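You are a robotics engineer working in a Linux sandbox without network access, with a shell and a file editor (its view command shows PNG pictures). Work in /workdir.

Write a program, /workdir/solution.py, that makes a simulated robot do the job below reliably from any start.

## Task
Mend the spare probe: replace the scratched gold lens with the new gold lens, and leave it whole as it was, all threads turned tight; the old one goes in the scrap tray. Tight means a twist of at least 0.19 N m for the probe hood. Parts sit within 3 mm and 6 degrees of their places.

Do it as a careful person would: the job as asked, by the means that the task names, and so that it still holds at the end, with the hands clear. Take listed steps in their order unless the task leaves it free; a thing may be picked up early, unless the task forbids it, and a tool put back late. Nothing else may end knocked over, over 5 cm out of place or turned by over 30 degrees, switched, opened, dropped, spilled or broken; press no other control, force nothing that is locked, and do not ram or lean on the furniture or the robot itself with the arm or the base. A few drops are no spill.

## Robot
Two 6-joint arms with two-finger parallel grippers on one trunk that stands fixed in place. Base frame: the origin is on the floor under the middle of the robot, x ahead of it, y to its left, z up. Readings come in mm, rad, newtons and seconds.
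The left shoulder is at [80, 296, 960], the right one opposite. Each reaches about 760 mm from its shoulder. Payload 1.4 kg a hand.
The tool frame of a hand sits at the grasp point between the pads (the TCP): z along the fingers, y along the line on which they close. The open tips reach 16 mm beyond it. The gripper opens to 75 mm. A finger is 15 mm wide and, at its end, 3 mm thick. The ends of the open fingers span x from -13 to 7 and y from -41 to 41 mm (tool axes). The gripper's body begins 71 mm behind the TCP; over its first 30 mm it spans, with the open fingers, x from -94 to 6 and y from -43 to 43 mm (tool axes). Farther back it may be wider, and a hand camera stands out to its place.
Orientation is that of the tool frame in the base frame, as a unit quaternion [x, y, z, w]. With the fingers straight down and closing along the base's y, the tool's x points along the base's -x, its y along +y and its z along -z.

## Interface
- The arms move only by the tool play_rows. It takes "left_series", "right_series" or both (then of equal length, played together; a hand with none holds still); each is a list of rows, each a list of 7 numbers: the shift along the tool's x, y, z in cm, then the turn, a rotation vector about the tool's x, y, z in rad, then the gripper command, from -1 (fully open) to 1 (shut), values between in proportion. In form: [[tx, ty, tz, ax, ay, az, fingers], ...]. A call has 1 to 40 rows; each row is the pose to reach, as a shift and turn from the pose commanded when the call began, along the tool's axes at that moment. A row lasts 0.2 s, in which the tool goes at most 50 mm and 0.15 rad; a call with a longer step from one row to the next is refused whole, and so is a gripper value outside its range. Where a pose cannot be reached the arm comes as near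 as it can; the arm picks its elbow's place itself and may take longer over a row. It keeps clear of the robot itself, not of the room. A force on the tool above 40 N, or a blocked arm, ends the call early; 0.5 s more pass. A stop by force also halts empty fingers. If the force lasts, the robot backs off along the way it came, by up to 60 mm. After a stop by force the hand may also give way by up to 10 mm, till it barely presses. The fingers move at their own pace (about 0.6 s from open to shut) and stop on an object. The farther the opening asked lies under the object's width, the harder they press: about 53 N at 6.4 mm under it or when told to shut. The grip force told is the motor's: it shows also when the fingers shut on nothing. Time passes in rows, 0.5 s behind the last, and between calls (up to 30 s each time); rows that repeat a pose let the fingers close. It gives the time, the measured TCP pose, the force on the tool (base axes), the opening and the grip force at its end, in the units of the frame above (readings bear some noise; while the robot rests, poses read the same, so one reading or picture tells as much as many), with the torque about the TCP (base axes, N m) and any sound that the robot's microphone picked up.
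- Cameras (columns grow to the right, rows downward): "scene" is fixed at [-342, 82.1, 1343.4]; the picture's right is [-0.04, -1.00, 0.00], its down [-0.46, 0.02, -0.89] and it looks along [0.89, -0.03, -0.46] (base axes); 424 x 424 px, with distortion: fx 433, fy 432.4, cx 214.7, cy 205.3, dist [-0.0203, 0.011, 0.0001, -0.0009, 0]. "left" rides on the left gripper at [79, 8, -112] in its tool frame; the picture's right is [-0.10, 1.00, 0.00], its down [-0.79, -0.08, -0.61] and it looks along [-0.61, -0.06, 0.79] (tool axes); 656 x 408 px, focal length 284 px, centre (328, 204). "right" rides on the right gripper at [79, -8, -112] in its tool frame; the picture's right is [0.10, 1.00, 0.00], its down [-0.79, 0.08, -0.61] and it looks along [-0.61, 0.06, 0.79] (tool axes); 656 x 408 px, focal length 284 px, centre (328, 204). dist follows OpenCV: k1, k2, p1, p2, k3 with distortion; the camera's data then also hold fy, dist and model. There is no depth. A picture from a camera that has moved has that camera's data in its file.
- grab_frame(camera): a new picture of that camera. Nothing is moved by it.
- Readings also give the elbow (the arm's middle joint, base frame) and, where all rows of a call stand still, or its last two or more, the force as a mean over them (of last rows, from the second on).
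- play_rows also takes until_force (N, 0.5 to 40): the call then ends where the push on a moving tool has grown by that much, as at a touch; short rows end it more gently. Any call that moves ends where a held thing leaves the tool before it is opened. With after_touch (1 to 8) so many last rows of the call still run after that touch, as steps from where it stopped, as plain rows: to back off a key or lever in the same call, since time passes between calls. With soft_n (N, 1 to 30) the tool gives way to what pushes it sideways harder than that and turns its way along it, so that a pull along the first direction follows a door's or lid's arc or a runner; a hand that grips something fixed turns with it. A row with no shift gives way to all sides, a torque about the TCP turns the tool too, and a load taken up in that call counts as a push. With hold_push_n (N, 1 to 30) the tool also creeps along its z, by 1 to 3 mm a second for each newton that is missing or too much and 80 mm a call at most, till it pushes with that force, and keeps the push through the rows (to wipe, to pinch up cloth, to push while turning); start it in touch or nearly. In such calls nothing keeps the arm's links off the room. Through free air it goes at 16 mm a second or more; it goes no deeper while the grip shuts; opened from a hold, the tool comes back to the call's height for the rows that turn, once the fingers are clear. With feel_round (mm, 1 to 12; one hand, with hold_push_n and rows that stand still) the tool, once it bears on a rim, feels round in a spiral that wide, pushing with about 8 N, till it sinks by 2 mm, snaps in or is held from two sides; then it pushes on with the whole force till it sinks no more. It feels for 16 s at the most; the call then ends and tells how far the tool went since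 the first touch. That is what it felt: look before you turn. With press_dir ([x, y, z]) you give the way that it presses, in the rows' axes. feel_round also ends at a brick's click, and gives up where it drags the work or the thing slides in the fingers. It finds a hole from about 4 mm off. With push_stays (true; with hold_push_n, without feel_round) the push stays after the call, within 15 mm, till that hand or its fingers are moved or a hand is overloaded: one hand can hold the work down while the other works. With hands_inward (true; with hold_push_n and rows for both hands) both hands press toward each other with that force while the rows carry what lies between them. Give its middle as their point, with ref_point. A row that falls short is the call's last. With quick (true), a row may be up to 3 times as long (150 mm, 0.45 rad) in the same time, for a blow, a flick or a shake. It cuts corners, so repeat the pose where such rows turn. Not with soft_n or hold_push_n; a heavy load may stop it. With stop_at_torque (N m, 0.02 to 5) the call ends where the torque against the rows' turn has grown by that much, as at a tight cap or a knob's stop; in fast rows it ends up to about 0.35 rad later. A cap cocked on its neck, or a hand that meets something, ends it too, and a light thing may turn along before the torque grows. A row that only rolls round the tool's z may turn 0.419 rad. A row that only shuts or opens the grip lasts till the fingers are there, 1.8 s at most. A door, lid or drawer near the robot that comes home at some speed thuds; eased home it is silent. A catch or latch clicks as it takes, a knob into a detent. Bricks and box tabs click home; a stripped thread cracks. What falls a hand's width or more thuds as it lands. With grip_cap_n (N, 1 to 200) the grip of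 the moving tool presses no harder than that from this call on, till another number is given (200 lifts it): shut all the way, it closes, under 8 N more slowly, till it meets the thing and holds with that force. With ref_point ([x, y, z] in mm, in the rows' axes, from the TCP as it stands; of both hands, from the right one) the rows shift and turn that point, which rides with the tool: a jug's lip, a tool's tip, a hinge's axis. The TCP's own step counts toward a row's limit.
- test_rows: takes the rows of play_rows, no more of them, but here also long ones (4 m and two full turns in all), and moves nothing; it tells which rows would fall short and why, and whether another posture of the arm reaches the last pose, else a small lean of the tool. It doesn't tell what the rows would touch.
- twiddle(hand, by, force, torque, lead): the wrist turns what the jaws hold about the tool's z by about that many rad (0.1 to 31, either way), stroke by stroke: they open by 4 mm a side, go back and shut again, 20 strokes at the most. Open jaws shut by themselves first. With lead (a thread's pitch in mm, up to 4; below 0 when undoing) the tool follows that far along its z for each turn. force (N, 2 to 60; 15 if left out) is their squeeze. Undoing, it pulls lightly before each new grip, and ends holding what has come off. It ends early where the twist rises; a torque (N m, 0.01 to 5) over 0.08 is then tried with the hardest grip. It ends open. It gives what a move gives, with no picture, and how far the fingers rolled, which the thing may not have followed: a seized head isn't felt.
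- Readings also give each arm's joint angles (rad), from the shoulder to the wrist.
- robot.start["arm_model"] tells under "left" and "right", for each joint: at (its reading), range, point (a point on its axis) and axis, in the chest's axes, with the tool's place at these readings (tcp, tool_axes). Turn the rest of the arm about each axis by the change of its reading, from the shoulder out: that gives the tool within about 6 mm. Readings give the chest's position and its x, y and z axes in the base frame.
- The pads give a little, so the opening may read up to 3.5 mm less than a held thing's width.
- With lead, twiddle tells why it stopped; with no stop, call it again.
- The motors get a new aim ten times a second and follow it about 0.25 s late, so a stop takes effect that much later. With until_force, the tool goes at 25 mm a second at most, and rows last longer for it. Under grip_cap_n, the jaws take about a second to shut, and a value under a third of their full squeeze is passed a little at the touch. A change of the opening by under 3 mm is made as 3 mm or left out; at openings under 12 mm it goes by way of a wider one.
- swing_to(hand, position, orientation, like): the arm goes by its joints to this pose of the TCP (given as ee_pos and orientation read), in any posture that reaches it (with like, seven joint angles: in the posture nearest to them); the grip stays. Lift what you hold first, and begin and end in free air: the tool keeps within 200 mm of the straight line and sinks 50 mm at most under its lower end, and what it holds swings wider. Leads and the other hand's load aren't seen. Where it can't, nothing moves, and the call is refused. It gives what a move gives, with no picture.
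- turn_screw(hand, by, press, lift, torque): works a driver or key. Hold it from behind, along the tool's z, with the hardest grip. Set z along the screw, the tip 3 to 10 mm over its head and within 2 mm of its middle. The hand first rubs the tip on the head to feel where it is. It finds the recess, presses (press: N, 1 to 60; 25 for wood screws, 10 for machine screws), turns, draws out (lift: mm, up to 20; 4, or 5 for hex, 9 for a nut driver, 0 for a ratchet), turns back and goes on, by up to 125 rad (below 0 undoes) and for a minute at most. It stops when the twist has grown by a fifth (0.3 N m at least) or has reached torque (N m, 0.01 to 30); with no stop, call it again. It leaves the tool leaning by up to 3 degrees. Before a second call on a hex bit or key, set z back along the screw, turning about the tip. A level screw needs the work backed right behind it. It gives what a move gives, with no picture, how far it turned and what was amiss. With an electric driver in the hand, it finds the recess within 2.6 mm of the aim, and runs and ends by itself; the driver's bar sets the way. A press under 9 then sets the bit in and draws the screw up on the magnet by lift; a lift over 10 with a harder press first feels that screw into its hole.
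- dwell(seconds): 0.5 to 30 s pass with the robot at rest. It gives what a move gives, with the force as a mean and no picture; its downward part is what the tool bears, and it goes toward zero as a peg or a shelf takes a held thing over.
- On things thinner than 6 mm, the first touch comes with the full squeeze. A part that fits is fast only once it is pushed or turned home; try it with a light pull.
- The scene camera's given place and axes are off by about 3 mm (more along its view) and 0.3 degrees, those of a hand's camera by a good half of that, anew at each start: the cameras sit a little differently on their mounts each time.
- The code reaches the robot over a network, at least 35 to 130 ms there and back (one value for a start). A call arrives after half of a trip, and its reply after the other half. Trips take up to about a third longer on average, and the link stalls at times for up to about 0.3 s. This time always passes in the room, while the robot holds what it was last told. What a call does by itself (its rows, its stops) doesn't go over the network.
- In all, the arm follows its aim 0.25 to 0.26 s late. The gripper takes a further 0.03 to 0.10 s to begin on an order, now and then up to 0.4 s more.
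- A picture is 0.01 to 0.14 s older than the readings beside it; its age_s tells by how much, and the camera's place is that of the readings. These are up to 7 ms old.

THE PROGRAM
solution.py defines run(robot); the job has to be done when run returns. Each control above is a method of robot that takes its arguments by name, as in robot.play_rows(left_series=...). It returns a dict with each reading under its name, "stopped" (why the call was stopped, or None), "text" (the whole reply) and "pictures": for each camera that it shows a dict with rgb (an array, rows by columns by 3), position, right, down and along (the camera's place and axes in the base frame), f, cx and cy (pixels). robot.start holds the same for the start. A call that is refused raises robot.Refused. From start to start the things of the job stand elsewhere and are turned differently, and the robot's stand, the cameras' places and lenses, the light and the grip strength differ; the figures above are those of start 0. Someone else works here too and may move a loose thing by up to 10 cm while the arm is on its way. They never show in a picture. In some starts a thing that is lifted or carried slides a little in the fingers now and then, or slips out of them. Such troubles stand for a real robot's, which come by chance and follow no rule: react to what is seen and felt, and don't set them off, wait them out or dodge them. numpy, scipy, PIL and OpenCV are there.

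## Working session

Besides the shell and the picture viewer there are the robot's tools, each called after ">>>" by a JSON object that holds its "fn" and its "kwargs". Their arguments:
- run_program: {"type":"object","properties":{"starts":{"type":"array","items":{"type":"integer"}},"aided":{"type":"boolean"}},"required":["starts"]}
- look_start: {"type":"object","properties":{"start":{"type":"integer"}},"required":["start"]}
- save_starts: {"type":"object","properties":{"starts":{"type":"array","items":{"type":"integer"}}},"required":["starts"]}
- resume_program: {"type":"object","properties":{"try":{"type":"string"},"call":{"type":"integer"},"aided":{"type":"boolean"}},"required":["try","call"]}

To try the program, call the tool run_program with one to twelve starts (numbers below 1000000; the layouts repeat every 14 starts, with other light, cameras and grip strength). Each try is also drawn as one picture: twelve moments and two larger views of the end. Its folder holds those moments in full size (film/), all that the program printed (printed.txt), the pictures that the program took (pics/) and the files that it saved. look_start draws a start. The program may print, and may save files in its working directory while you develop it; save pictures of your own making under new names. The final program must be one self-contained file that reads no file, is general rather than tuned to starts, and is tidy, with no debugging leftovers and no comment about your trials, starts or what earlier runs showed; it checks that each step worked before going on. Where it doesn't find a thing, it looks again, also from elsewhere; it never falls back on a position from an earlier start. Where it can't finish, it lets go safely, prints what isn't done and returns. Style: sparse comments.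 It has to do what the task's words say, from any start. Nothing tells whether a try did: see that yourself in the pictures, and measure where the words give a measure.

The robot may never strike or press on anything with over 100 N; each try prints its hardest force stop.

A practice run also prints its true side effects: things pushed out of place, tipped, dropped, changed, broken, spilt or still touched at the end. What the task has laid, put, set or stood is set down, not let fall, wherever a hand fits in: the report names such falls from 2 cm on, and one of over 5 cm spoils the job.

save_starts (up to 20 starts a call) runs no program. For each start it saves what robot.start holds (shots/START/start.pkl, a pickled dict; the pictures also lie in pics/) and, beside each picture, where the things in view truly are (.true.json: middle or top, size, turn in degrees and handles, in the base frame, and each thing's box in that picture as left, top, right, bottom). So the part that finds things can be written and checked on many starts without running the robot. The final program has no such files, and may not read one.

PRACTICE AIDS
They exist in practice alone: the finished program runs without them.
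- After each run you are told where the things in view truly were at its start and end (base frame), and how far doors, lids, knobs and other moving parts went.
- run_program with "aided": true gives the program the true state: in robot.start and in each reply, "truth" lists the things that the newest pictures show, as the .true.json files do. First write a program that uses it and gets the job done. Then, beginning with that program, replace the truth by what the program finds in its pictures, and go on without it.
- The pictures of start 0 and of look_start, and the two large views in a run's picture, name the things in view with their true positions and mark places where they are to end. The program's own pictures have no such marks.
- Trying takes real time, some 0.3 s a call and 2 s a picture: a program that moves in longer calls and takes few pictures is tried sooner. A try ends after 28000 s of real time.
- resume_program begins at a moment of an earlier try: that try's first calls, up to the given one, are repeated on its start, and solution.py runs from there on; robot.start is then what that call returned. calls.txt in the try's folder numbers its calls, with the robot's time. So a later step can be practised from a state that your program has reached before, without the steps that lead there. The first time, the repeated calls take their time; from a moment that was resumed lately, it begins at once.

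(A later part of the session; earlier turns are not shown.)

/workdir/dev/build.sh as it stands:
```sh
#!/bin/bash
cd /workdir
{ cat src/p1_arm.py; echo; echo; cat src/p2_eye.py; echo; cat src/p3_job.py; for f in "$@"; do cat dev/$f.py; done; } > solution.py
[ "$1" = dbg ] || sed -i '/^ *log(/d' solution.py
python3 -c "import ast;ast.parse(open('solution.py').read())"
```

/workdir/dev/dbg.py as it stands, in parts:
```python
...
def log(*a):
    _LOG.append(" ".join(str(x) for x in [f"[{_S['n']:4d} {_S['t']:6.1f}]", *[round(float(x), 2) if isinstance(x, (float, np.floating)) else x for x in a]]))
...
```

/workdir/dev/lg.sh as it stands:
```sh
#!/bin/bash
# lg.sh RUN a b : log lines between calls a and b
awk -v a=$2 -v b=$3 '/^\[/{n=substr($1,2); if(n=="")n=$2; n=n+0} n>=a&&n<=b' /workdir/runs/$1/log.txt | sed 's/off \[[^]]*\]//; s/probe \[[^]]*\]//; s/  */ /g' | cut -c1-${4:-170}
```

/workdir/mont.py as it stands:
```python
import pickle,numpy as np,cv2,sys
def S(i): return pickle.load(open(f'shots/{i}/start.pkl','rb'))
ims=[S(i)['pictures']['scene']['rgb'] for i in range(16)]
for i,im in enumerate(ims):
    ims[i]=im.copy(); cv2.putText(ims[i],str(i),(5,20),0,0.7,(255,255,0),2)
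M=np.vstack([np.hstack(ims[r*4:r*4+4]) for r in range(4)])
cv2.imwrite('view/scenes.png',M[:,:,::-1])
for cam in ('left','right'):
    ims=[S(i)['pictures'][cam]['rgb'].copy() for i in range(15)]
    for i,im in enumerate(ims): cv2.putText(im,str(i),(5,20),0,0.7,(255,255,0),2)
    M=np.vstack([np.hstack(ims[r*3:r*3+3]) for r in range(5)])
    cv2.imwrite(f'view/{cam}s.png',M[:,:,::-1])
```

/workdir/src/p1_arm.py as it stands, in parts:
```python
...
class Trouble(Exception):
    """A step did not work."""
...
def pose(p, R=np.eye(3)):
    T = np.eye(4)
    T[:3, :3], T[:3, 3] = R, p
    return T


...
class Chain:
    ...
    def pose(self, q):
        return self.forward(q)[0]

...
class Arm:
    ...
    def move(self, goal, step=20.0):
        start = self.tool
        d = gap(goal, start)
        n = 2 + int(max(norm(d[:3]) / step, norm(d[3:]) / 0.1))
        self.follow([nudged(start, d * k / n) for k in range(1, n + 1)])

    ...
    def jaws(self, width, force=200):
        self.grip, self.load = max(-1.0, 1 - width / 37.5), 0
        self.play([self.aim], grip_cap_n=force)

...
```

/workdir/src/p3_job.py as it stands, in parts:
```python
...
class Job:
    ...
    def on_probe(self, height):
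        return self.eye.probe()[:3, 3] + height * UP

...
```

```bash
cd /workdir; R=runs/048_start300; python3 dev/mont.py $R/v0022.jpg $R/v0025.jpg $R/v0170.jpg $R/v0199.jpg -c 2 -s 0.55 -g 1; grep "look" $R/log.txt | sed -n '1,45p' | cut -c1-130
```

```text
[  22  513.5] look 8 ['0.60'] probe [513.4 159.8] off [  9.8 -15.   -1.1   2.   28.7 -81. ] 
[  25  517.1] look 9 ['0.47'] probe [513.4 159.8] off [  9.2 -15.   -1.    2.1  29.  -81.1]
[  27  519.5] look 10 ['0.46'] probe [513.4 159.8] off [  9.1 -15.   -1.    2.1  29.  -81.1]
[  31  532.3] look 11 ['0.61'] probe [513.5 159.8] off [ 10.2 -16.4   1.5  12.   27.8 -85.2] 
[  35  543.8] look 12 [] probe [513.5 159.8] off [  9.9 -16.3   1.4  11.6  28.2 -85.2]
[  40  550.4] look 13 [] probe [513.5 159.8] off [  9.9 -16.3   1.4  11.6  28.2 -85.2]
[  46  558.4] look 14 [] probe [513.5 159.8] off [  9.9 -16.3   1.4  11.6  28.2 -85.2]
[  58  576.2] look 15 ['0.47', '0.57'] probe [513.5 159.8] off [  9.9 -16.3   1.4  11.6  28.2 -85.2] held [ 26.2 -71.4  36.4] lean
[  61  584.9] look 16 ['0.48', '0.61'] probe [513.5 159.8] off [  9.9 -16.3   1.4  11.6  28.2 -85.2] held [-132.5  165.3   35.6] l
[  79  611.2] look 17 [] probe [513.5 159.8] off [  9.9 -16.3   1.4  11.6  28.2 -85.2] 
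[  84  625.9] look 18 [] probe [513.5 159.8] off [  9.9 -16.3   1.4  11.6  28.2 -85.2]
[  88  630.5] look 19 ['0.00'] probe [513.5 159.8] off [  9.9 -16.3   1.4  11.6  28.2 -85.2]
[  91  635.1] look 20 ['0.45'] probe [513.5 159.8] off [  9.9 -16.3   1.4  11.6  28.2 -85.2]
[  93  639.2] look 21 ['0.00'] probe [513.5 159.8] off [  9.9 -16.3   1.4  11.6  28.2 -85.2]
[  95  646.4] look 22 ['0.43'] probe [513.5 159.8] off [  9.9 -16.3   1.4  11.6  28.2 -85.2]
[  98  655.7] look 23 ['0.58'] probe [513.5 159.8] off [  9.4 -17.9   0.4  15.5  30.2 -84.3]
[ 101  662.2] look 24 [] probe [513.5 159.8] off [ 10.  -17.9   0.4  15.4  29.6 -84.7]
[ 105  667.2] look 25 [] probe [513.5 159.8] off [ 10.  -17.9   0.4  15.4  29.6 -84.7]
[ 108  670.4] look 26 [] probe [513.5 159.8] off [ 10.  -17.9   0.4  15.4  29.6 -84.7]
[ 113  677.2] look 27 ['0.60', '0.63'] probe [513.5 159.8] off [ 10.  -17.9   0.4  15.4  29.6 -84.7] held [-118.4  169.    49.4] l
[ 115  684.4] look 28 ['0.66', '0.66'] probe [513.5 159.8] off [ 10.  -17.9   0.4  15.4  29.6 -84.7] held [  10.5 -228.4   78.3] l
[ 138  718.5] look 29 [] probe [513.5 159.8] off [ 10.  -17.9   0.4  15.4  29.6 -84.7] 
[ 142  724.5] look 30 [] probe [513.5 159.8] off [ 10.  -17.9   0.4  15.4  29.6 -84.7]
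[ 145  728.0] look 31 [] probe [513.5 159.8] off [ 10.  -17.9   0.4  15.4  29.6 -84.7]
[ 152  737.5] look 32 [] probe [513.5 159.8] off [ 10.  -17.9   0.4  15.4  29.6 -84.7]
[ 159  747.2] look 33 ['0.69', '0.69'] probe [513.5 159.8] off [ 10.  -17.9   0.4  15.4  29.6 -84.7] held [ 52.  -80.9  47. ] lean
[ 163  754.1] look 34 ['0.69', '0.70', '0.54'] probe [513.5 159.8] off [ 10.  -17.9   0.4  15.4  29.6 -84.7] held [  0.3  -1.8 116
[ 170  763.7] look 35 ['0.75', '0.74', '0.45'] probe [513.5 159.8] off [ 10.  -17.9   0.4  15.4  29.6 -84.7] held [-1.   0.4 98.9]
[ 179  776.4] look 36 ['0.76', '0.76', '0.48'] probe [513.5 159.8] off [ 10.  -17.9   0.4  15.4  29.6 -84.7] held [ 0.   0.1 98.7]
[ 190  792.2] look 37 ['0.76', '0.77', '0.41'] probe [513.5 159.8] off [ 10.  -17.9   0.4  15.4  29.6 -84.7] held [ 4.1  0.  98.3]
[ 199  805.0] look 38 ['0.69', '0.69', '0.45'] probe [513.5 159.8] off [ 10.  -17.9   0.4  15.4  29.6 -84.7] held [-0.3 -0.1 98.7]
[ 210  820.9] look 39 ['0.76', '0.76', '0.51'] probe [513.5 159.8] off [ 10.  -17.9   0.4  15.4  29.6 -84.7] held [ 0.5 -1.  98.3]
[ 219  833.8] look 40 ['0.66', '0.65', '0.43'] probe [513.5 159.8] off [ 10.  -17.9   0.4  15.4  29.6 -84.7] held [-1.5  1.4 98.2]
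[ 228  846.6] look 41 ['0.76', '0.78', '0.48'] probe [513.5 159.8] off [ 10.  -17.9   0.4  15.4  29.6 -84.7] held [-1.2  1.2 98. ]
[ 237  859.3] look 42 ['0.67', '0.68', '0.47'] probe [513.5 159.8] off [ 10.  -17.9   0.4  15.4  29.6 -84.7] held [-0.7  1.6 98.2]
[ 257  889.3] look 43 ['0.73', '0.73', '0.49'] probe [513.5 159.8] off [ 10.  -17.9   0.4  15.4  29.6 -84.7] held [-1.3  1.5 96.6]
[ 266  902.1] look 44 ['0.68', '0.68', '0.46'] probe [513.5 159.8] off [ 10.  -17.9   0.4  15.4  29.6 -84.7] held [-1.3  0.9 97.5]
[ 275  914.9] look 45 ['0.70', '0.70', '0.49'] probe [513.5 159.8] off [ 10.  -17.9   0.4  15.4  29.6 -84.7] held [-1.5  1.2 97.3]
[ 284  927.7] look 46 ['0.73', '0.75', '0.51'] probe [513.5 159.8] off [ 10.  -17.9   0.4  15.4  29.6 -84.7] held [-1.6  0.5 98.3]
[ 304  957.7] look 47 ['0.74', '0.70', '0.53'] probe [513.5 159.8] off [ 10.  -17.9   0.4  15.4  29.6 -84.7] held [-1.7  1.  96.4]
[ 313  970.6] look 48 ['0.66', '0.67', '0.44'] probe [513.5 159.8] off [ 10.  -17.9   0.4  15.4  29.6 -84.7] held [-1.7  0.9 98.1]
[ 322  983.5] look 49 ['0.72', '0.71', '0.41'] probe [513.5 159.8] off [ 10.  -17.9   0.4  15.4  29.6 -84.7] held [-1.6  1.  98.3]
[ 331  996.4] look 50 ['0.62', '0.60', '0.46'] probe [513.5 159.8] off [ 10.  -17.9   0.4  15.4  29.6 -84.7] held [-1.3  1.  98.5]
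[ 350 1025.2] look 51 ['0.69', '0.69', '0.43'] probe [513.5 159.8] off [ 10.  -17.9   0.4  15.4  29.6 -84.7] held [-1.9  1.1 97.9]
[ 359 1038.0] look 52 ['0.66', '0.66', '0.49'] probe [513.5 159.8] off [ 10.  -17.9   0.4  15.4  29.6 -84.7] held [-1.3  1.2 97.3]
```

View /workdir/view/m.png

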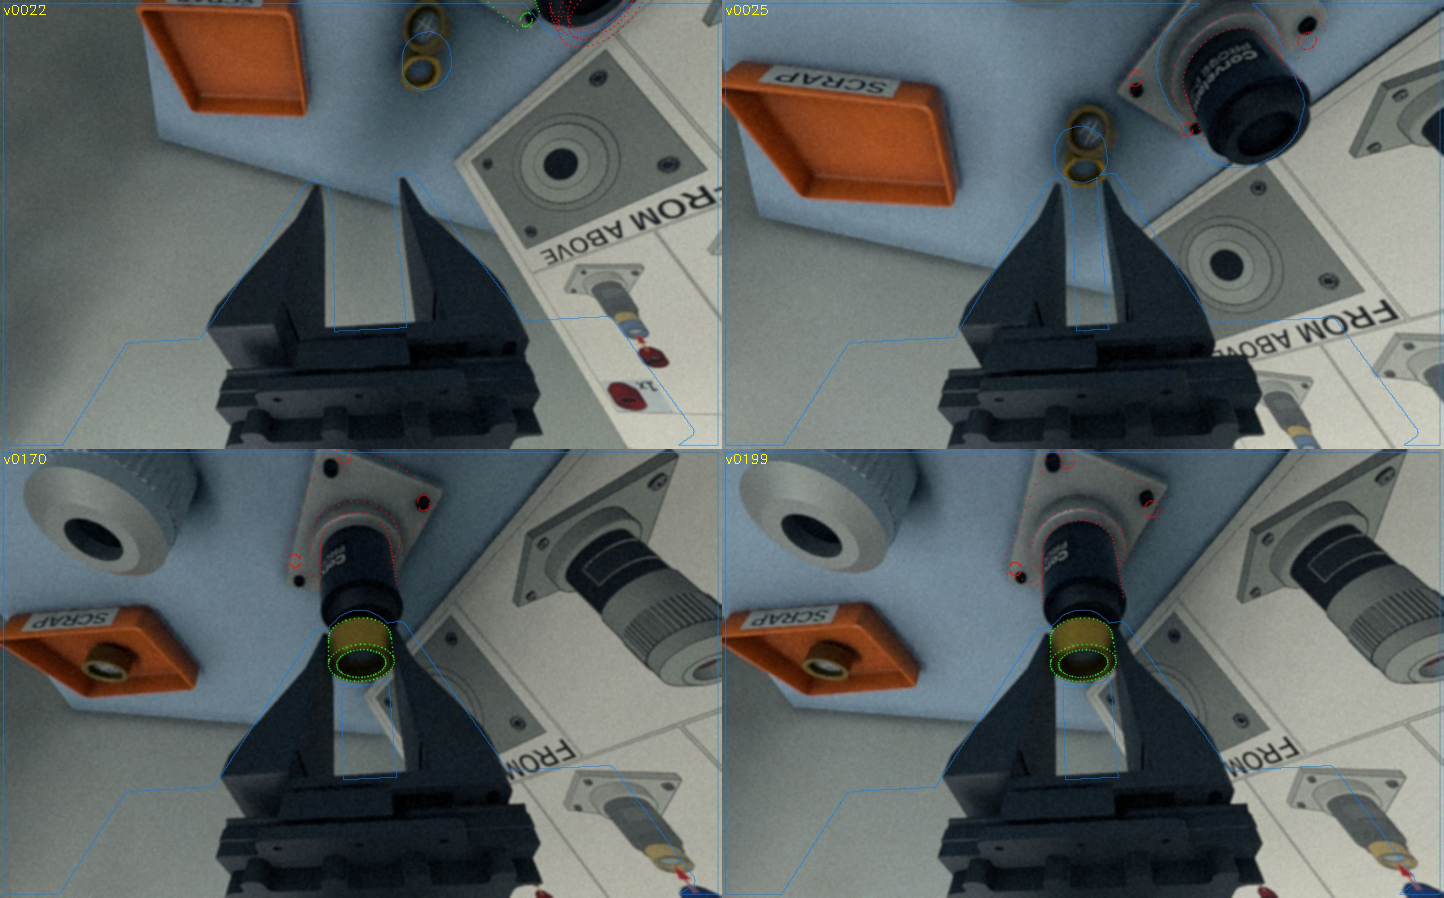

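```bash
cd /workdir
cat > dev/perch.py <<'E'

# ======================= DEV: lets parts fall just above the probe, to practise the recovery
_sd = Job.set_down
_rng = [None]
DROP_PLAN = {}
def _drop(self, foot, anyhow=False):
    if _rng[0] is None:
        _rng[0] = np.random.default_rng(int(abs(self.eye.x[0] * 1000 + self.eye.x[1] * 77)))
    rng, part = _rng[0], self.held
    if part.name in DROPS and part.name not in DROP_PLAN and self.from_probe:
        DROP_PLAN[part.name] = True
        a, r = rng.uniform(0, 6.283), rng.uniform(*(RANGE if part.colour else (4, 12)))
        self.arm.move(pose([r * np.cos(a), r * np.sin(a), 0]) @ self.arm.tool, 4)
        log("DROP", part.name, (self.arm.tool @ self.hold)[:3, 3] - self.on_probe(0))
        self.arm.jaws(2 * part.radius + 20)
        self.robot.dwell(seconds=1.5)
        raise Trouble("DEV drop")
    return _sd(self, foot, anyhow)
Job.set_down = _drop
_ns = Job.next_step
def _n(self):
    s = _ns(self)
    return None if STOP_AT_FIT and s and s[0] == self.fit else s
Job.next_step = _n
DROPS, STOP_AT_FIT, RANGE = ("red ring", "blue ring", "scratched lens", "hood"), True, (1, 9)
E
dev/build.sh dbg perch
```

```text
(no output)
```

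>>> {"fn": "run_program", "kwargs": {"starts": [320,321,322,323,324,325,326,327], "aided": true}}

```text
start 320: the program ran to its end; ended at 1083 s after 592 calls; force stops 2, the hardest at 48 N; side effects: none; picture: runs/049_start320/film.png
truly, at the start (base frame, mm): gold lens middle [471.0, 49.0, 750.0], turned -157.0 degrees; red stop ring middle [407.0, 124.0, 849.0], turned -45.0 degrees; probe hood middle [407.0, 124.0, 837.0], turned -45.0 degrees; scrap tray top [316.0, 54.0, 743.0], turned 8.0 degrees; scrap tray middle [316.0, 54.0, 752.0], turned 8.0 degrees; optical flat case middle [166.0, 350.0, 749.0], turned -47.0 degrees; leaflet middle [620.0, 294.0, 873.0], turned -52.0 degrees
truly, at the end (base frame, mm): gold lens middle [529.0, 88.0, 750.0], turned -154.0 degrees; probe hood middle [394.0, -53.0, 772.0], turned 63.0 degrees; scratched gold lens middle [476.0, 78.0, 750.0], turned -108.0 degrees; scrap tray top [316.0, 54.0, 743.0], turned 8.0 degrees; leaflet middle [557.0, 212.0, 811.0], turned 7.0 degrees; optical flat case middle [166.0, 350.0, 749.0], turned -47.0 degrees; scrap tray middle [316.0, 54.0, 752.0], turned 8.0 degrees; brown mailer right back ear middle [64.0, 490.0, 741.0], turned to 0.0 degrees (shut 90.0, open 0.0); brown mailer right lid wing middle [115.0, 556.0, 741.0], turned to 0.0 degrees (shut 90.0, open 0.0)
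truly, parts that move: brown mailer right back ear turns from 90 (shut) to 0 (open) degrees: 0 at the start, 0 to 0 on the way, 0 at the end; brown mailer right lid wing turns from 90 (shut) to 0 (open) degrees: 0 at the start, 0 to 0 on the way, 0 at the end; brown mailer lid turns from 90 (shut) to 0 (open) degrees: -0 at the start, -0 to -0 on the way, -0 at the end; brown mailer back wall turns from 90 (shut) to 0 (open) degrees: -0 at the start, -0 to -0 on the way, -0 at the end; brown mailer tuck flap turns from 90 (shut) to 0 (open) degrees: -0 at the start, -0 to -0 on the way, -0 at the end
[130] Mishap: DEV drop.
[262] Mishap: DEV drop.
[341] Mishap: DEV drop.
[414] Mishap: DEV drop.
[489] Mishap: it slipped out of the fingers.
[563] Mishap: stopped in row 24 (left hand): the arm was blocked (forearm on something outside); the commanded pose is now the measured one.
[565] Mishap: stopped in row 17 (left hand): the force on the tool passed its limit at 44 N (the readings are from after the stop); the commanded pose is now the measured one.
[568] Mishap: stopped in row 19 (left hand): the force on the tool passed its limit at 48 N (the readings are from after the stop); the commanded pose is now the measured one.
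[588] Mishap: the scratched lens is not as it was put.
[588] Stopped: the same step keeps failing. Not done: the blue ring is not on the probe; the red ring is not on the probe; the hood is not on the probe; the new lens is not on the probe; the scratched lens is not in the tray; the hood is not checked as tight.

start 321: the program ran to its end; ended at 1234 s after 542 calls; force stops 0; side effects: none; picture: runs/049_start321/film.png
truly, at the start (base frame, mm): gold lens middle [468.0, 166.0, 750.0], turned -168.0 degrees; red stop ring middle [513.0, 88.0, 849.0], turned -45.0 degrees; probe hood middle [513.0, 88.0, 837.0], turned -45.0 degrees; scrap tray top [634.0, -21.0, 743.0], turned -91.0 degrees; sphere case middle [202.0, 244.0, 752.0], turned -47.0 degrees; optical flat case middle [272.0, 315.0, 749.0], turned -47.0 degrees; leaflet middle [612.0, 332.0, 873.0], turned -57.0 degrees
truly, at the end (base frame, mm): gold lens middle [454.0, 214.0, 750.0], turned 174.0 degrees; blue lens middle [449.0, 43.0, 755.0], turned -150.0 degrees; red stop ring middle [440.0, 65.0, 757.0], turned -162.0 degrees; probe hood middle [381.0, 116.0, 772.0], turned -141.0 degrees; scratched gold lens middle [401.0, -23.0, 750.0], turned 163.0 degrees; scrap tray top [634.0, -21.0, 743.0], turned -91.0 degrees; optical flat case middle [272.0, 315.0, 749.0], turned -47.0 degrees; leaflet middle [612.0, 332.0, 873.0], turned -57.0 degrees
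truly, parts that move: brown mailer right inner wall turns from 90 (shut) to 0 (open) degrees: 0 at the start, 0 to 0 on the way, 0 at the end; brown mailer right wall top turns from 90 (shut) to 0 (open) degrees: 0 at the start, 0 to 0 on the way, 0 at the end; brown mailer right outer wall turns from 90 (shut) to 0 (open) degrees: -0 at the start, -0 to -0 on the way, -0 at the end; brown mailer right back ear turns from 90 (shut) to 0 (open) degrees: 0 at the start, 0 to 0 on the way, 0 at the end; brown mailer right lid wing turns from 90 (shut) to 0 (open) degrees: 0 at the start, 0 to 0 on the way, 0 at the end; brown mailer back wall turns from 90 (shut) to 0 (open) degrees: -0 at the start, -0 to -0 on the way, -0 at the end
[133] Mishap: DEV drop.
[206] Mishap: the hood does not come to rest at the table's height.
[224] Mishap: the hood is not as it was put.
[273] Mishap: the rings on the probe cannot be told apart.
[320] Mishap: the red ring was not found.
[360] Mishap: the fingers missed the red ring.
[387] Mishap: the hand does not get down to the red ring.
[440] Mishap: the red ring was not found.
[489] Mishap: the red ring was not found.
[538] Mishap: the red ring was not found.
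[538] Stopped: the same step keeps failing. Not done: the red ring is not on the probe; the hood is not on the probe; the new lens is not on the probe; the scratched lens is not in the tray; the hood is not checked as tight.

start 322: the program ran to its end; ended at 1272 s after 686 calls; force stops 0; side effects: none; picture: runs/049_start322/film.png
truly, at the start (base frame, mm): gold lens middle [500.0, -53.0, 750.0], turned 78.0 degrees; red stop ring middle [442.0, 159.0, 849.0], turned -45.0 degrees; probe hood middle [442.0, 159.0, 837.0], turned -45.0 degrees; scrap tray top [450.0, 34.0, 743.0], turned -38.0 degrees; scrap tray middle [450.0, 34.0, 752.0], turned -38.0 degrees; optical flat case middle [202.0, 385.0, 749.0], turned -47.0 degrees; leaflet middle [553.0, 325.0, 873.0], turned -47.0 degrees
truly, at the end (base frame, mm): gold lens middle [500.0, -53.0, 750.0], turned 78.0 degrees; blue lens middle [271.0, 208.0, 750.0], turned -134.0 degrees; red stop ring middle [353.0, 243.0, 750.0], turned -50.0 degrees; probe hood middle [338.0, 93.0, 772.0], turned 141.0 degrees; scratched gold lens middle [235.0, 290.0, 750.0], turned -130.0 degrees; scrap tray top [450.0, 34.0, 743.0], turned -38.0 degrees; leaflet middle [554.0, 325.0, 873.0], turned -47.0 degrees; optical flat case middle [202.0, 385.0, 749.0], turned -47.0 degrees; scrap tray middle [450.0, 34.0, 752.0], turned -38.0 degrees; brown mailer right back ear middle [99.0, 525.0, 741.0], turned to 0.0 degrees (shut 90.0, open 0.0)
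truly, parts that move: brown mailer right back ear turns from 90 (shut) to 0 (open) degrees: 0 at the start, 0 to 0 on the way, 0 at the end; brown mailer right inner wall turns from 90 (shut) to 0 (open) degrees: 0 at the start, 0 to 0 on the way, 0 at the end; brown mailer right wall top turns from 90 (shut) to 0 (open) degrees: 0 at the start, 0 to 0 on the way, 0 at the end; brown mailer right outer wall turns from 90 (shut) to 0 (open) degrees: -0 at the start, -0 to -0 on the way, -0 at the end; brown mailer right lid wing turns from 90 (shut) to 0 (open) degrees: 0 at the start, 0 to 0 on the way, 0 at the end; brown mailer back wall turns from 90 (shut) to 0 (open) degrees: -0 at the start, -0 to -0 on the way, -0 at the end; brown mailer front wall turns from 90 (shut) to 0 (open) degrees: 0 at the start, 0 to 0 on the way, 0 at the end; brown mailer lid turns from 90 (shut) to 0 (open) degrees: -0 at the start, -0 to -0 on the way, -0 at the end
[129] Mishap: DEV drop.
[179] Mishap: the hood is not as it was put.
[292] Mishap: DEV drop.
[359] Mishap: DEV drop.
[439] Mishap: DEV drop.
[494] Mishap: the hand cannot get at the scratched lens.
[508] Mishap: the hand cannot get at the scratched lens.
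[537] Mishap: the hand cannot get at the scratched lens.
[566] Mishap: the hand cannot get at the scratched lens.
[595] Mishap: the hand cannot get at the scratched lens.
[624] Mishap: the hand cannot get at the scratched lens.
[653] Mishap: the hand cannot get at the scratched lens.
[682] Stopped: the same step keeps failing. Not done: the blue ring is not on the probe; the red ring is not on the probe; the hood is not on the probe; the new lens is not on the probe; the scratched lens is not in the tray; the hood is not checked as tight.

start 323: the program ran to its end; ended at 936 s after 506 calls; force stops 0; side effects: none; picture: runs/049_start323/film.png
truly, at the start (base frame, mm): gold lens middle [518.0, -39.0, 750.0], turned 105.0 degrees; red stop ring middle [513.0, 159.0, 849.0], turned -45.0 degrees; probe hood middle [513.0, 159.0, 837.0], turned -45.0 degrees; scrap tray top [654.0, 88.0, 743.0], turned -45.0 degrees; sphere case middle [202.0, 315.0, 752.0], turned -47.0 degrees; optical flat case middle [272.0, 385.0, 749.0], turned -47.0 degrees; brown mailer right inner wall middle [164.0, 416.0, 741.0], turned to 0.0 degrees (shut 90.0, open 0.0); scrap tray middle [654.0, 88.0, 752.0], turned -45.0 degrees
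truly, at the end (base frame, mm): gold lens middle [518.0, -39.0, 750.0], turned 105.0 degrees; blue lens middle [469.0, 35.0, 750.0], turned -68.0 degrees; red stop ring middle [428.0, 237.0, 750.0], turned -37.0 degrees; probe hood middle [390.0, 95.0, 772.0], turned 172.0 degrees; scratched gold lens middle [647.0, 91.0, 754.0], turned -13.0 degrees; scrap tray top [654.0, 88.0, 743.0], turned -45.0 degrees; optical flat case middle [272.0, 385.0, 749.0], turned -47.0 degrees; sphere case middle [202.0, 315.0, 752.0], turned -47.0 degrees; brown mailer right inner wall middle [164.0, 416.0, 741.0], turned to 0.0 degrees (shut 90.0, open 0.0); leaflet middle [710.0, 318.0, 873.0], turned -35.0 degrees; brown mailer right lid wing middle [221.0, 592.0, 741.0], turned to 0.0 degrees (shut 90.0, open 0.0); scrap tray middle [654.0, 88.0, 752.0], turned -45.0 degrees
truly, parts that move: brown mailer right inner wall turns from 90 (shut) to 0 (open) degrees: 0 at the start, 0 to 0 on the way, 0 at the end; brown mailer right back ear turns from 90 (shut) to 0 (open) degrees: 0 at the start, 0 to 0 on the way, 0 at the end; brown mailer right lid wing turns from 90 (shut) to 0 (open) degrees: 0 at the start, 0 to 0 on the way, 0 at the end; brown mailer lid turns from 90 (shut) to 0 (open) degrees: -0 at the start, -0 to -0 on the way, -0 at the end; brown mailer back wall turns from 90 (shut) to 0 (open) degrees: -0 at the start, -0 to -0 on the way, -0 at the end
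[129] Mishap: DEV drop.
[235] Mishap: DEV drop.
[310] Mishap: DEV drop.
[394] Mishap: DEV drop.
[454] Mishap: the scratched lens is not as it was put.

start 324: the program ran to its end; ended at 933 s after 520 calls; force stops 0; side effects: none; picture: runs/049_start324/film.png
truly, at the start (base frame, mm): gold lens middle [598.0, 104.0, 750.0], turned -25.0 degrees; red stop ring middle [513.0, 230.0, 849.0], turned -45.0 degrees; probe hood middle [513.0, 230.0, 837.0], turned -45.0 degrees; scrap tray top [458.0, 127.0, 743.0], turned 12.0 degrees; optical flat case middle [272.0, 456.0, 749.0], turned -47.0 degrees; scrap tray middle [458.0, 127.0, 752.0], turned 12.0 degrees; brown mailer right inner wall middle [164.0, 487.0, 741.0], turned to 0.0 degrees (shut 90.0, open 0.0); brown mailer right wall top middle [141.0, 509.0, 741.0], turned to 0.0 degrees (shut 90.0, open 0.0); leaflet middle [629.0, 441.0, 873.0], turned -45.0 degrees; brown mailer right outer wall middle [118.0, 532.0, 741.0], turned to -0.0 degrees (shut 90.0, open 0.0)
truly, at the end (base frame, mm): gold lens middle [598.0, 104.0, 750.0], turned -25.0 degrees; red stop ring middle [360.0, 244.0, 750.0], turned 19.0 degrees; probe hood middle [433.0, 313.0, 772.0], turned 180.0 degrees; scratched gold lens middle [461.0, 124.0, 754.0], turned -87.0 degrees; scrap tray top [458.0, 127.0, 743.0], turned 12.0 degrees; scrap tray middle [458.0, 127.0, 752.0], turned 12.0 degrees; leaflet middle [629.0, 441.0, 873.0], turned -45.0 degrees; brown mailer right inner wall middle [164.0, 487.0, 741.0], turned to 0.0 degrees (shut 90.0, open 0.0); brown mailer right wall top middle [141.0, 509.0, 741.0], turned to 0.0 degrees (shut 90.0, open 0.0); brown mailer right outer wall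 middle [118.0, 532.0, 741.0], turned to -0.0 degrees (shut 90.0, open 0.0)
truly, parts that move: brown mailer right inner wall turns from 90 (shut) to 0 (open) degrees: 0 at the start, 0 to 0 on the way, 0 at the end; brown mailer right wall top turns from 90 (shut) to 0 (open) degrees: 0 at the start, 0 to 0 on the way, 0 at the end; brown mailer right outer wall turns from 90 (shut) to 0 (open) degrees: -0 at the start, -0 to -0 on the way, -0 at the end; brown mailer right lid wing turns from 90 (shut) to 0 (open) degrees: 0 at the start, 0 to 0 on the way, 0 at the end
[145] Mishap: DEV drop.
[267] Mishap: DEV drop.
[348] Mishap: DEV drop.
[428] Mishap: DEV drop.

start 325: the program ran to its end; ended at 762 s after 434 calls; force stops 0; side effects: none; picture: runs/049_start325/film.png
truly, at the start (base frame, mm): gold lens middle [543.0, -96.0, 750.0], turned 157.0 degrees; red stop ring middle [442.0, 159.0, 849.0], turned -45.0 degrees; probe hood middle [442.0, 159.0, 837.0], turned -45.0 degrees; scrap tray top [482.0, 16.0, 743.0], turned 92.0 degrees; leaflet middle [528.0, 306.0, 873.0], turned -47.0 degrees; optical flat case middle [202.0, 385.0, 749.0], turned -47.0 degrees; scrap tray middle [482.0, 16.0, 752.0], turned 92.0 degrees
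truly, at the end (base frame, mm): gold lens middle [543.0, -96.0, 750.0], turned 157.0 degrees; blue lens middle [376.0, 0.0, 750.0], turned -9.0 degrees; red stop ring middle [362.0, 252.0, 750.0], turned -49.0 degrees; probe hood middle [362.0, 86.0, 772.0], turned 121.0 degrees; scratched gold lens middle [488.0, 13.0, 754.0], turned -26.0 degrees; scrap tray top [482.0, 16.0, 743.0], turned 92.0 degrees; leaflet middle [528.0, 306.0, 873.0], turned -47.0 degrees; optical flat case middle [202.0, 385.0, 749.0], turned -47.0 degrees; scrap tray middle [482.0, 16.0, 752.0], turned 92.0 degrees
[139] Mishap: DEV drop.
[222] Mishap: DEV drop.
[298] Mishap: DEV drop.
[375] Mishap: DEV drop.

start 326: the program ran to its end; ended at 730 s after 419 calls; force stops 0; side effects: none; picture: runs/049_start326/film.png
truly, at the start (base frame, mm): gold lens middle [531.0, 37.0, 750.0], turned 145.0 degrees; red stop ring middle [477.0, 194.0, 849.0], turned -45.0 degrees; probe hood middle [477.0, 194.0, 837.0], turned -45.0 degrees; scrap tray top [619.0, 124.0, 743.0], turned -45.0 degrees; sphere case middle [166.0, 350.0, 752.0], turned -47.0 degrees; optical flat case middle [237.0, 421.0, 749.0], turned -47.0 degrees; brown mailer right back ear middle [135.0, 561.0, 741.0], turned to 0.0 degrees (shut 90.0, open 0.0); leaflet middle [631.0, 454.0, 873.0], turned -45.0 degrees
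truly, at the end (base frame, mm): gold lens middle [531.0, 37.0, 750.0], turned 145.0 degrees; blue lens middle [405.0, 298.0, 750.0], turned 34.0 degrees; red stop ring middle [535.0, 298.0, 750.0], turned -22.0 degrees; probe hood middle [392.0, 118.0, 772.0], turned 117.0 degrees; scratched gold lens middle [621.0, 124.0, 754.0], turned -85.0 degrees; scrap tray top [619.0, 124.0, 743.0], turned -45.0 degrees; optical flat case middle [237.0, 421.0, 749.0], turned -47.0 degrees; sphere case middle [166.0, 350.0, 752.0], turned -47.0 degrees; leaflet middle [631.0, 454.0, 873.0], turned -45.0 degrees; scrap tray middle [619.0, 124.0, 752.0], turned -45.0 degrees; brown mailer right back ear middle [135.0, 561.0, 741.0], turned to 0.0 degrees (shut 90.0, open 0.0)
truly, parts that move: brown mailer right back ear turns from 90 (shut) to 0 (open) degrees: 0 at the start, 0 to 0 on the way, 0 at the end; brown mailer right lid wing turns from 90 (shut) to 0 (open) degrees: 0 at the start, 0 to 0 on the way, 0 at the end
[125] Mishap: DEV drop.
[221] Mishap: DEV drop.
[292] Mishap: DEV drop.
[371] Mishap: DEV drop.

start 327: the program ran to its end; ended at 877 s after 506 calls; force stops 0; side effects: none; picture: runs/049_start327/film.png
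truly, at the start (base frame, mm): gold lens middle [413.0, -30.0, 750.0], turned 18.0 degrees; red stop ring middle [477.0, 124.0, 849.0], turned -45.0 degrees; probe hood middle [477.0, 124.0, 837.0], turned -45.0 degrees; scrap tray top [571.0, 61.0, 743.0], turned -84.0 degrees; optical flat case middle [237.0, 350.0, 749.0], turned -47.0 degrees; sphere case middle [166.0, 279.0, 752.0], turned -47.0 degrees; brown mailer right inner wall middle [128.0, 381.0, 741.0], turned to 0.0 degrees (shut 90.0, open 0.0); scrap tray middle [571.0, 61.0, 752.0], turned -84.0 degrees; leaflet middle [671.0, 282.0, 873.0], turned -58.0 degrees
truly, at the end (base frame, mm): gold lens middle [413.0, -30.0, 750.0], turned 18.0 degrees; blue lens middle [517.0, 255.0, 750.0], turned -17.0 degrees; red stop ring middle [405.0, 223.0, 750.0], turned 0.0 degrees; probe hood middle [381.0, 68.0, 772.0], turned 125.0 degrees; scratched gold lens middle [575.0, 59.0, 754.0], turned 69.0 degrees; scrap tray top [571.0, 61.0, 743.0], turned -84.0 degrees; optical flat case middle [237.0, 350.0, 749.0], turned -47.0 degrees; sphere case middle [166.0, 279.0, 752.0], turned -47.0 degrees; brown mailer right inner wall middle [128.0, 381.0, 741.0], turned to 0.0 degrees (shut 90.0, open 0.0); leaflet middle [671.0, 282.0, 873.0], turned -58.0 degrees; scrap tray middle [571.0, 61.0, 752.0], turned -84.0 degrees
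truly, parts that move: brown mailer right inner wall turns from 90 (shut) to 0 (open) degrees: 0 at the start, 0 to 0 on the way, 0 at the end
[142] Mishap: DEV drop.
[236] Mishap: DEV drop.
[322] Mishap: DEV drop.
[356] Mishap: the blue ring is not seen in the fingers.
[408] Mishap: DEV drop.
```

```bash
cd /workdir; dev/lg.sh 049_start320 412 570 200 | sed 's/array//g; s/np.float64//g' | grep -v "check_probe\|\] perch 0.0\|tray\|refit [bnr]\|refit hood" | cut -c1-200 | head -120
```

```text
[ 412 754.4] DROP scratched lens [ -2.3 -2.4 111.9]
[ 414 757.4] PRINT Mishap: DEV drop.
[ 414 757.4] >> let_go
[ 417 761.9] >> locate scratched lens [401.8 120.5 857.5]
[ 418 761.9] look 63 ['0.87'] 
 T scratched gold lens: [406.0, 122.0, 824.0] z[805.0, 842.0] tilt 34 yaw -32.0
[ 418 761.9] perch 0.62
[ 421 764.9] look 64 ['0.87'] 
[ 421 764.9] perch 0.62
[ 423 768.5] look 65 ['0.92'] 
[ 423 768.5] perch 0.74
[ 425 774.6] look 66 ['0.89'] 
[ 425 774.6] perch 0.45
[ 425 774.6] evidence 3.61 [401.8 116.7 824. ] [-0.4 0.9 0. ]
[ 425 774.6] evidence 56.58 [412.6 123.1 832.4] [0.4 0.4 0.8]
[ 425 774.6] identified scratched lens [409.5 120.1 811.7] (([412.6, 123.1, 832.4]), ([0.4, 0.4, 0.8]))
[ 428 791.5] look 67 ['0.86'] 
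[ 428 791.5] >> stand_up scratched lens
[ 428 791.5] spot scratched lens ((5.154521156641616), ([396., 364., 740.]))
[ 428 791.5] way True 12.0 5.15 [396. 364. 740.] -44.96
[ 431 807.4] look 68 ['0.80'] 
[ 431 807.4] refit scratched lens 0.9 col 0.44 [412.6 123.1 832.4] (([412.3, 122.1, 832.5]), ([0.3, 0.4, 0.9]))
[ 434 810.8] look 69 ['0.74'] 
[ 434 810.8] refit scratched lens 0.94 col 0.41 [412.3 122.1 832.5] (([411.9, 122.3, 831.6]), ([0.4, 0.4, 0.8]))
[ 441 820.4] look 70 ['0.80'] 
[ 441 820.4] refit scratched lens 0.92 col 0.43 [411.9 122.3 831.6] (([412. , 122.6, 831.4]), ([0.4, 0.4, 0.8]))
[ 452 836.3] look 71 ['0.93', '0.92', '0.75'] held [ 3.6 1.7 115.7] lean [20.7 23.4] hold [ 3.4 -0. 8.2] -45.2 
 T scratched gold lens: [407.0, 122.0, 848.0] z[830.0, 867.0] tilt 34 yaw -33.0
[ 452 836.3] >> set_down [396. 364. 740.] False
[ 455 842.6] look 72 ['0.85', '0.83'] held [-17.6 246.3 58.5] lean [0.7 7.7] hold [ 3. -0.3 9.3] -45.5 
 T scratched gold lens: [390.0, 368.0, 791.0] z[778.0, 804.0] tilt 9 yaw 12.0
[ 466 860.2] lowered [-0. 1. -3.3]
[ 466 860.2] >> release
[ 470 864.1] look 73 [] 
 T scratched gold lens: [394.0, 369.0, 750.0] z[740.0, 761.0] tilt 0 yaw 13.0
[ 470 864.1] refit scratched lens 0.72 col 0.45 [395.4 365.7 761. ] (([396. , 365.1, 760.1]), ([0., 0., 1.]))
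[ 470 864.1] >> take scratched lens [317. 53.9 743. ]
[ 470 864.1] pitch scratched lens 7.93 16.0
[ 475 877.0] look 74 [] 
[ 475 877.0] refit scratched lens 0.88 col 0.42 [396. 365.1 760.1] (([396.2, 364.3, 756.2]), ([0., 0., 1.]))
[ 479 882.0] look 75 [] 
[ 479 882.0] refit scratched lens 0.86 col 0.4 [396.2 364.3 756.2] (([396.4, 364.1, 756.3]), ([0., 0., 1.]))
[ 484 888.4] look 76 [] 
[ 484 888.4] refit scratched lens 0.82 col 0.38 [396.4 364.1 756.3] (([396.2, 364.9, 756.8]), ([0., 0., 1.]))
[ 488 895.2] STOP play_rows stopped in row 8 (left hand): the held thing left the tool; the commanded pose is now the measured one | t: 895.2 left_ee_pos: [391.5, 364.7, 790.9] left_orientation: [-0.3
[ 489 897.3] PRINT Mishap: it slipped out of the fingers.
[ 489 897.3] >> let_go
[ 491 900.8] >> locate scratched lens [394.2 361.3 787.8]
[ 492 900.8] look 77 ['0.00'] 
 T scratched gold lens: [385.0, 332.0, 755.0] z[739.0, 771.0] tilt 90 yaw -151.0
[ 492 900.8] cands scratched lens [388.5 325.4 740. ]
[ 495 904.5] look 78 ['0.92'] 
[ 495 904.5] cands scratched lens [393.4 326.9 740. ]
[ 497 908.2] look 79 ['0.00'] 
[ 497 908.2] cands scratched lens [390.7 331.2 740. ]
[ 499 914.1] look 80 ['0.00'] 
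[ 499 914.1] cands scratched lens [392.5 323. 740. ]
[ 499 914.1] evidence 61.17 [396.3 318.4 754.6] [ 0.5 -0.9 0. ]
[ 499 914.1] identified scratched lens [388.5 325.4 740. ] (([396.3, 318.4, 754.6]), ([ 0.5, -0.9, 0. ]))
[ 502 923.6] look 81 ['0.85'] 
[ 502 923.6] >> stand_up scratched lens
[ 502 923.6] spot scratched lens ((6.694199073937239), ([384., 460., 740.]))
[ 502 923.6] way relay 7.51 6.69 [384. 460. 740.] 118.0
[ 505 934.9] look 82 [] 
[ 505 934.9] refit scratched lens 0.7 col 0.33 [396.3 318.4 754.6] (([394.6, 321.6, 754.7]), ([ 0.5, -0.9, 0. ]))
[ 510 941.6] look 83 [] 
[ 510 941.6] refit scratched lens 0.72 col 0.14 [394.6 321.6 754.7] (([395.1, 321.8, 755.6]), ([ 0.5, -0.9, 0. ]))
[ 515 948.0] look 84 [] 
[ 515 948.0] refit scratched lens 0.72 col 0.07 [395.1 321.8 755.6] (([395.1, 320.5, 755. ]), ([ 0.5, -0.9, 0. ]))
[ 524 961.4] look 85 ['0.59', '0.61'] held [-13.4 200.2 40.7] lean [ 27.1 -50.5] hold [-13.6 -0.3 19.5] 118.7 
 T scratched gold lens: [386.0, 332.0, 780.0] z[763.0, 797.0] tilt 90 yaw -154.0
[ 524 961.4] >> set_down [384. 460. 740.] False
[ 527 970.7] look 86 ['0.62', '0.64'] held [-27.3 346.3 50.7] lean [-16.3 54.9] hold [-13.1 -0.2 19. ] 119.1 
 T scratched gold lens: [380.0, 458.0, 789.0] z[772.0, 806.0] tilt 91 yaw 24.0
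[ 536 985.2] lowered [-1.2 -0.7 1. ]
[ 536 985.2] >> release
[ 540 989.3] look 87 [] 
 T scratched gold lens: [376.0, 458.0, 755.0] z[740.0, 771.0] tilt 90 yaw 15.0
[ 540 989.3] refit scratched lens 0.77 col 0.26 [380.3 466.9 754.9] (([378.2, 466.8, 757. ]), ([-0.3, 1. , 0. ]))
[ 540 989.3] >> stand_up scratched lens
[ 540 989.3] spot scratched lens ((8.02064930545293), ([480., 16., 740.]))
[ 540 989.3] way True 7.09 8.02 [480. 16. 740.] 52.0
[ 545 997.5] look 88 [] 
[ 545 997.5] refit scratched lens 0.88 col 0.78 [378.2 466.8 757. ] (([376.1, 466.3, 755.8]), ([-0.3, 1. , 0. ]))
[ 549 1002.5] look 89 [] 
[ 549 1002.5] refit scratched lens 0.84 col 0.78 [376.1 466.3 755.8] (([375.6, 467.7, 755.6]), ([-0.3, 1. , 0. ]))
[ 553 1007.3] look 90 [] 
[ 553 1007.3] refit scratched lens 0.82 col 0.79 [375.6 467.7 755.6] (([375.3, 468. , 755.4]), ([-0.3, 1. , 0. ]))
[ 561 1019.2] look 91 ['0.77', '0.82'] held [-35.1 345. 39.3] lean [-14.8 55.4] hold [-6.9 0.1 6.5] 52.3 
 T scratched gold lens: [374.0, 456.0, 776.0] z[759.0, 793.0] tilt 90 yaw 17.0
[ 561 1019.2] >> set_down [480. 16. 740.] False
[ 562 1024.6] STOP play_rows stopped in row 24 (left hand): the arm was blocked (forearm on something outside); the commanded pose is now the measured one | t: 1024.6 left_ee_pos: [406.9, 306.5, 801.7
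[ 563 1026.7] PRINT Mishap: stopped in row 24 (left hand): the arm was blocked (forearm on something outside); the commanded pose is now the measured one.
[ 563 1026.7] >> let_go
[ 563 1026.7] spot scratched lens ((7.333297223132959), ([468., 16., 740.]))
[ 563 1026.7] >> set_down [468. 16. 740.] True
[ 564 1031.1] STOP play_rows stopped in row 17 (left hand): the force on the tool passed its limit at 44 N (the readings are from after the stop); the commanded pose is now the measured one | t: 1031.
[ 565 1033.1] PRINT Mishap: stopped in row 17 (left hand): the force on the tool passed its limit at 44 N (the readings are from after the stop); the commanded pose is now the measured one.
[ 565 1033.1] >> let_go
[ 565 1033.1] spot scratched lens ((7.333297223132959), ([468., 16., 740.]))
[ 565 1033.1] >> set_down [468. 16. 740.] True
[ 567 1039.5] STOP play_rows stopped in row 19 (left hand): the force on the tool passed its limit at 48 N (the readings are from after the stop); the commanded pose is now the measured one | t: 1039.
[ 568 1041.5] PRINT Mishap: stopped in row 19 (left hand): the force on the tool passed its limit at 48 N (the readings are from after the stop); the commanded pose is now the measured one.
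[ 568 1041.5] >> let_go
[ 568 1041.5] spot scratched lens ((7.333297223132959), ([468., 16., 740.]))
[ 568 1041.5] >> set_down [468. 16. 740.] True
```

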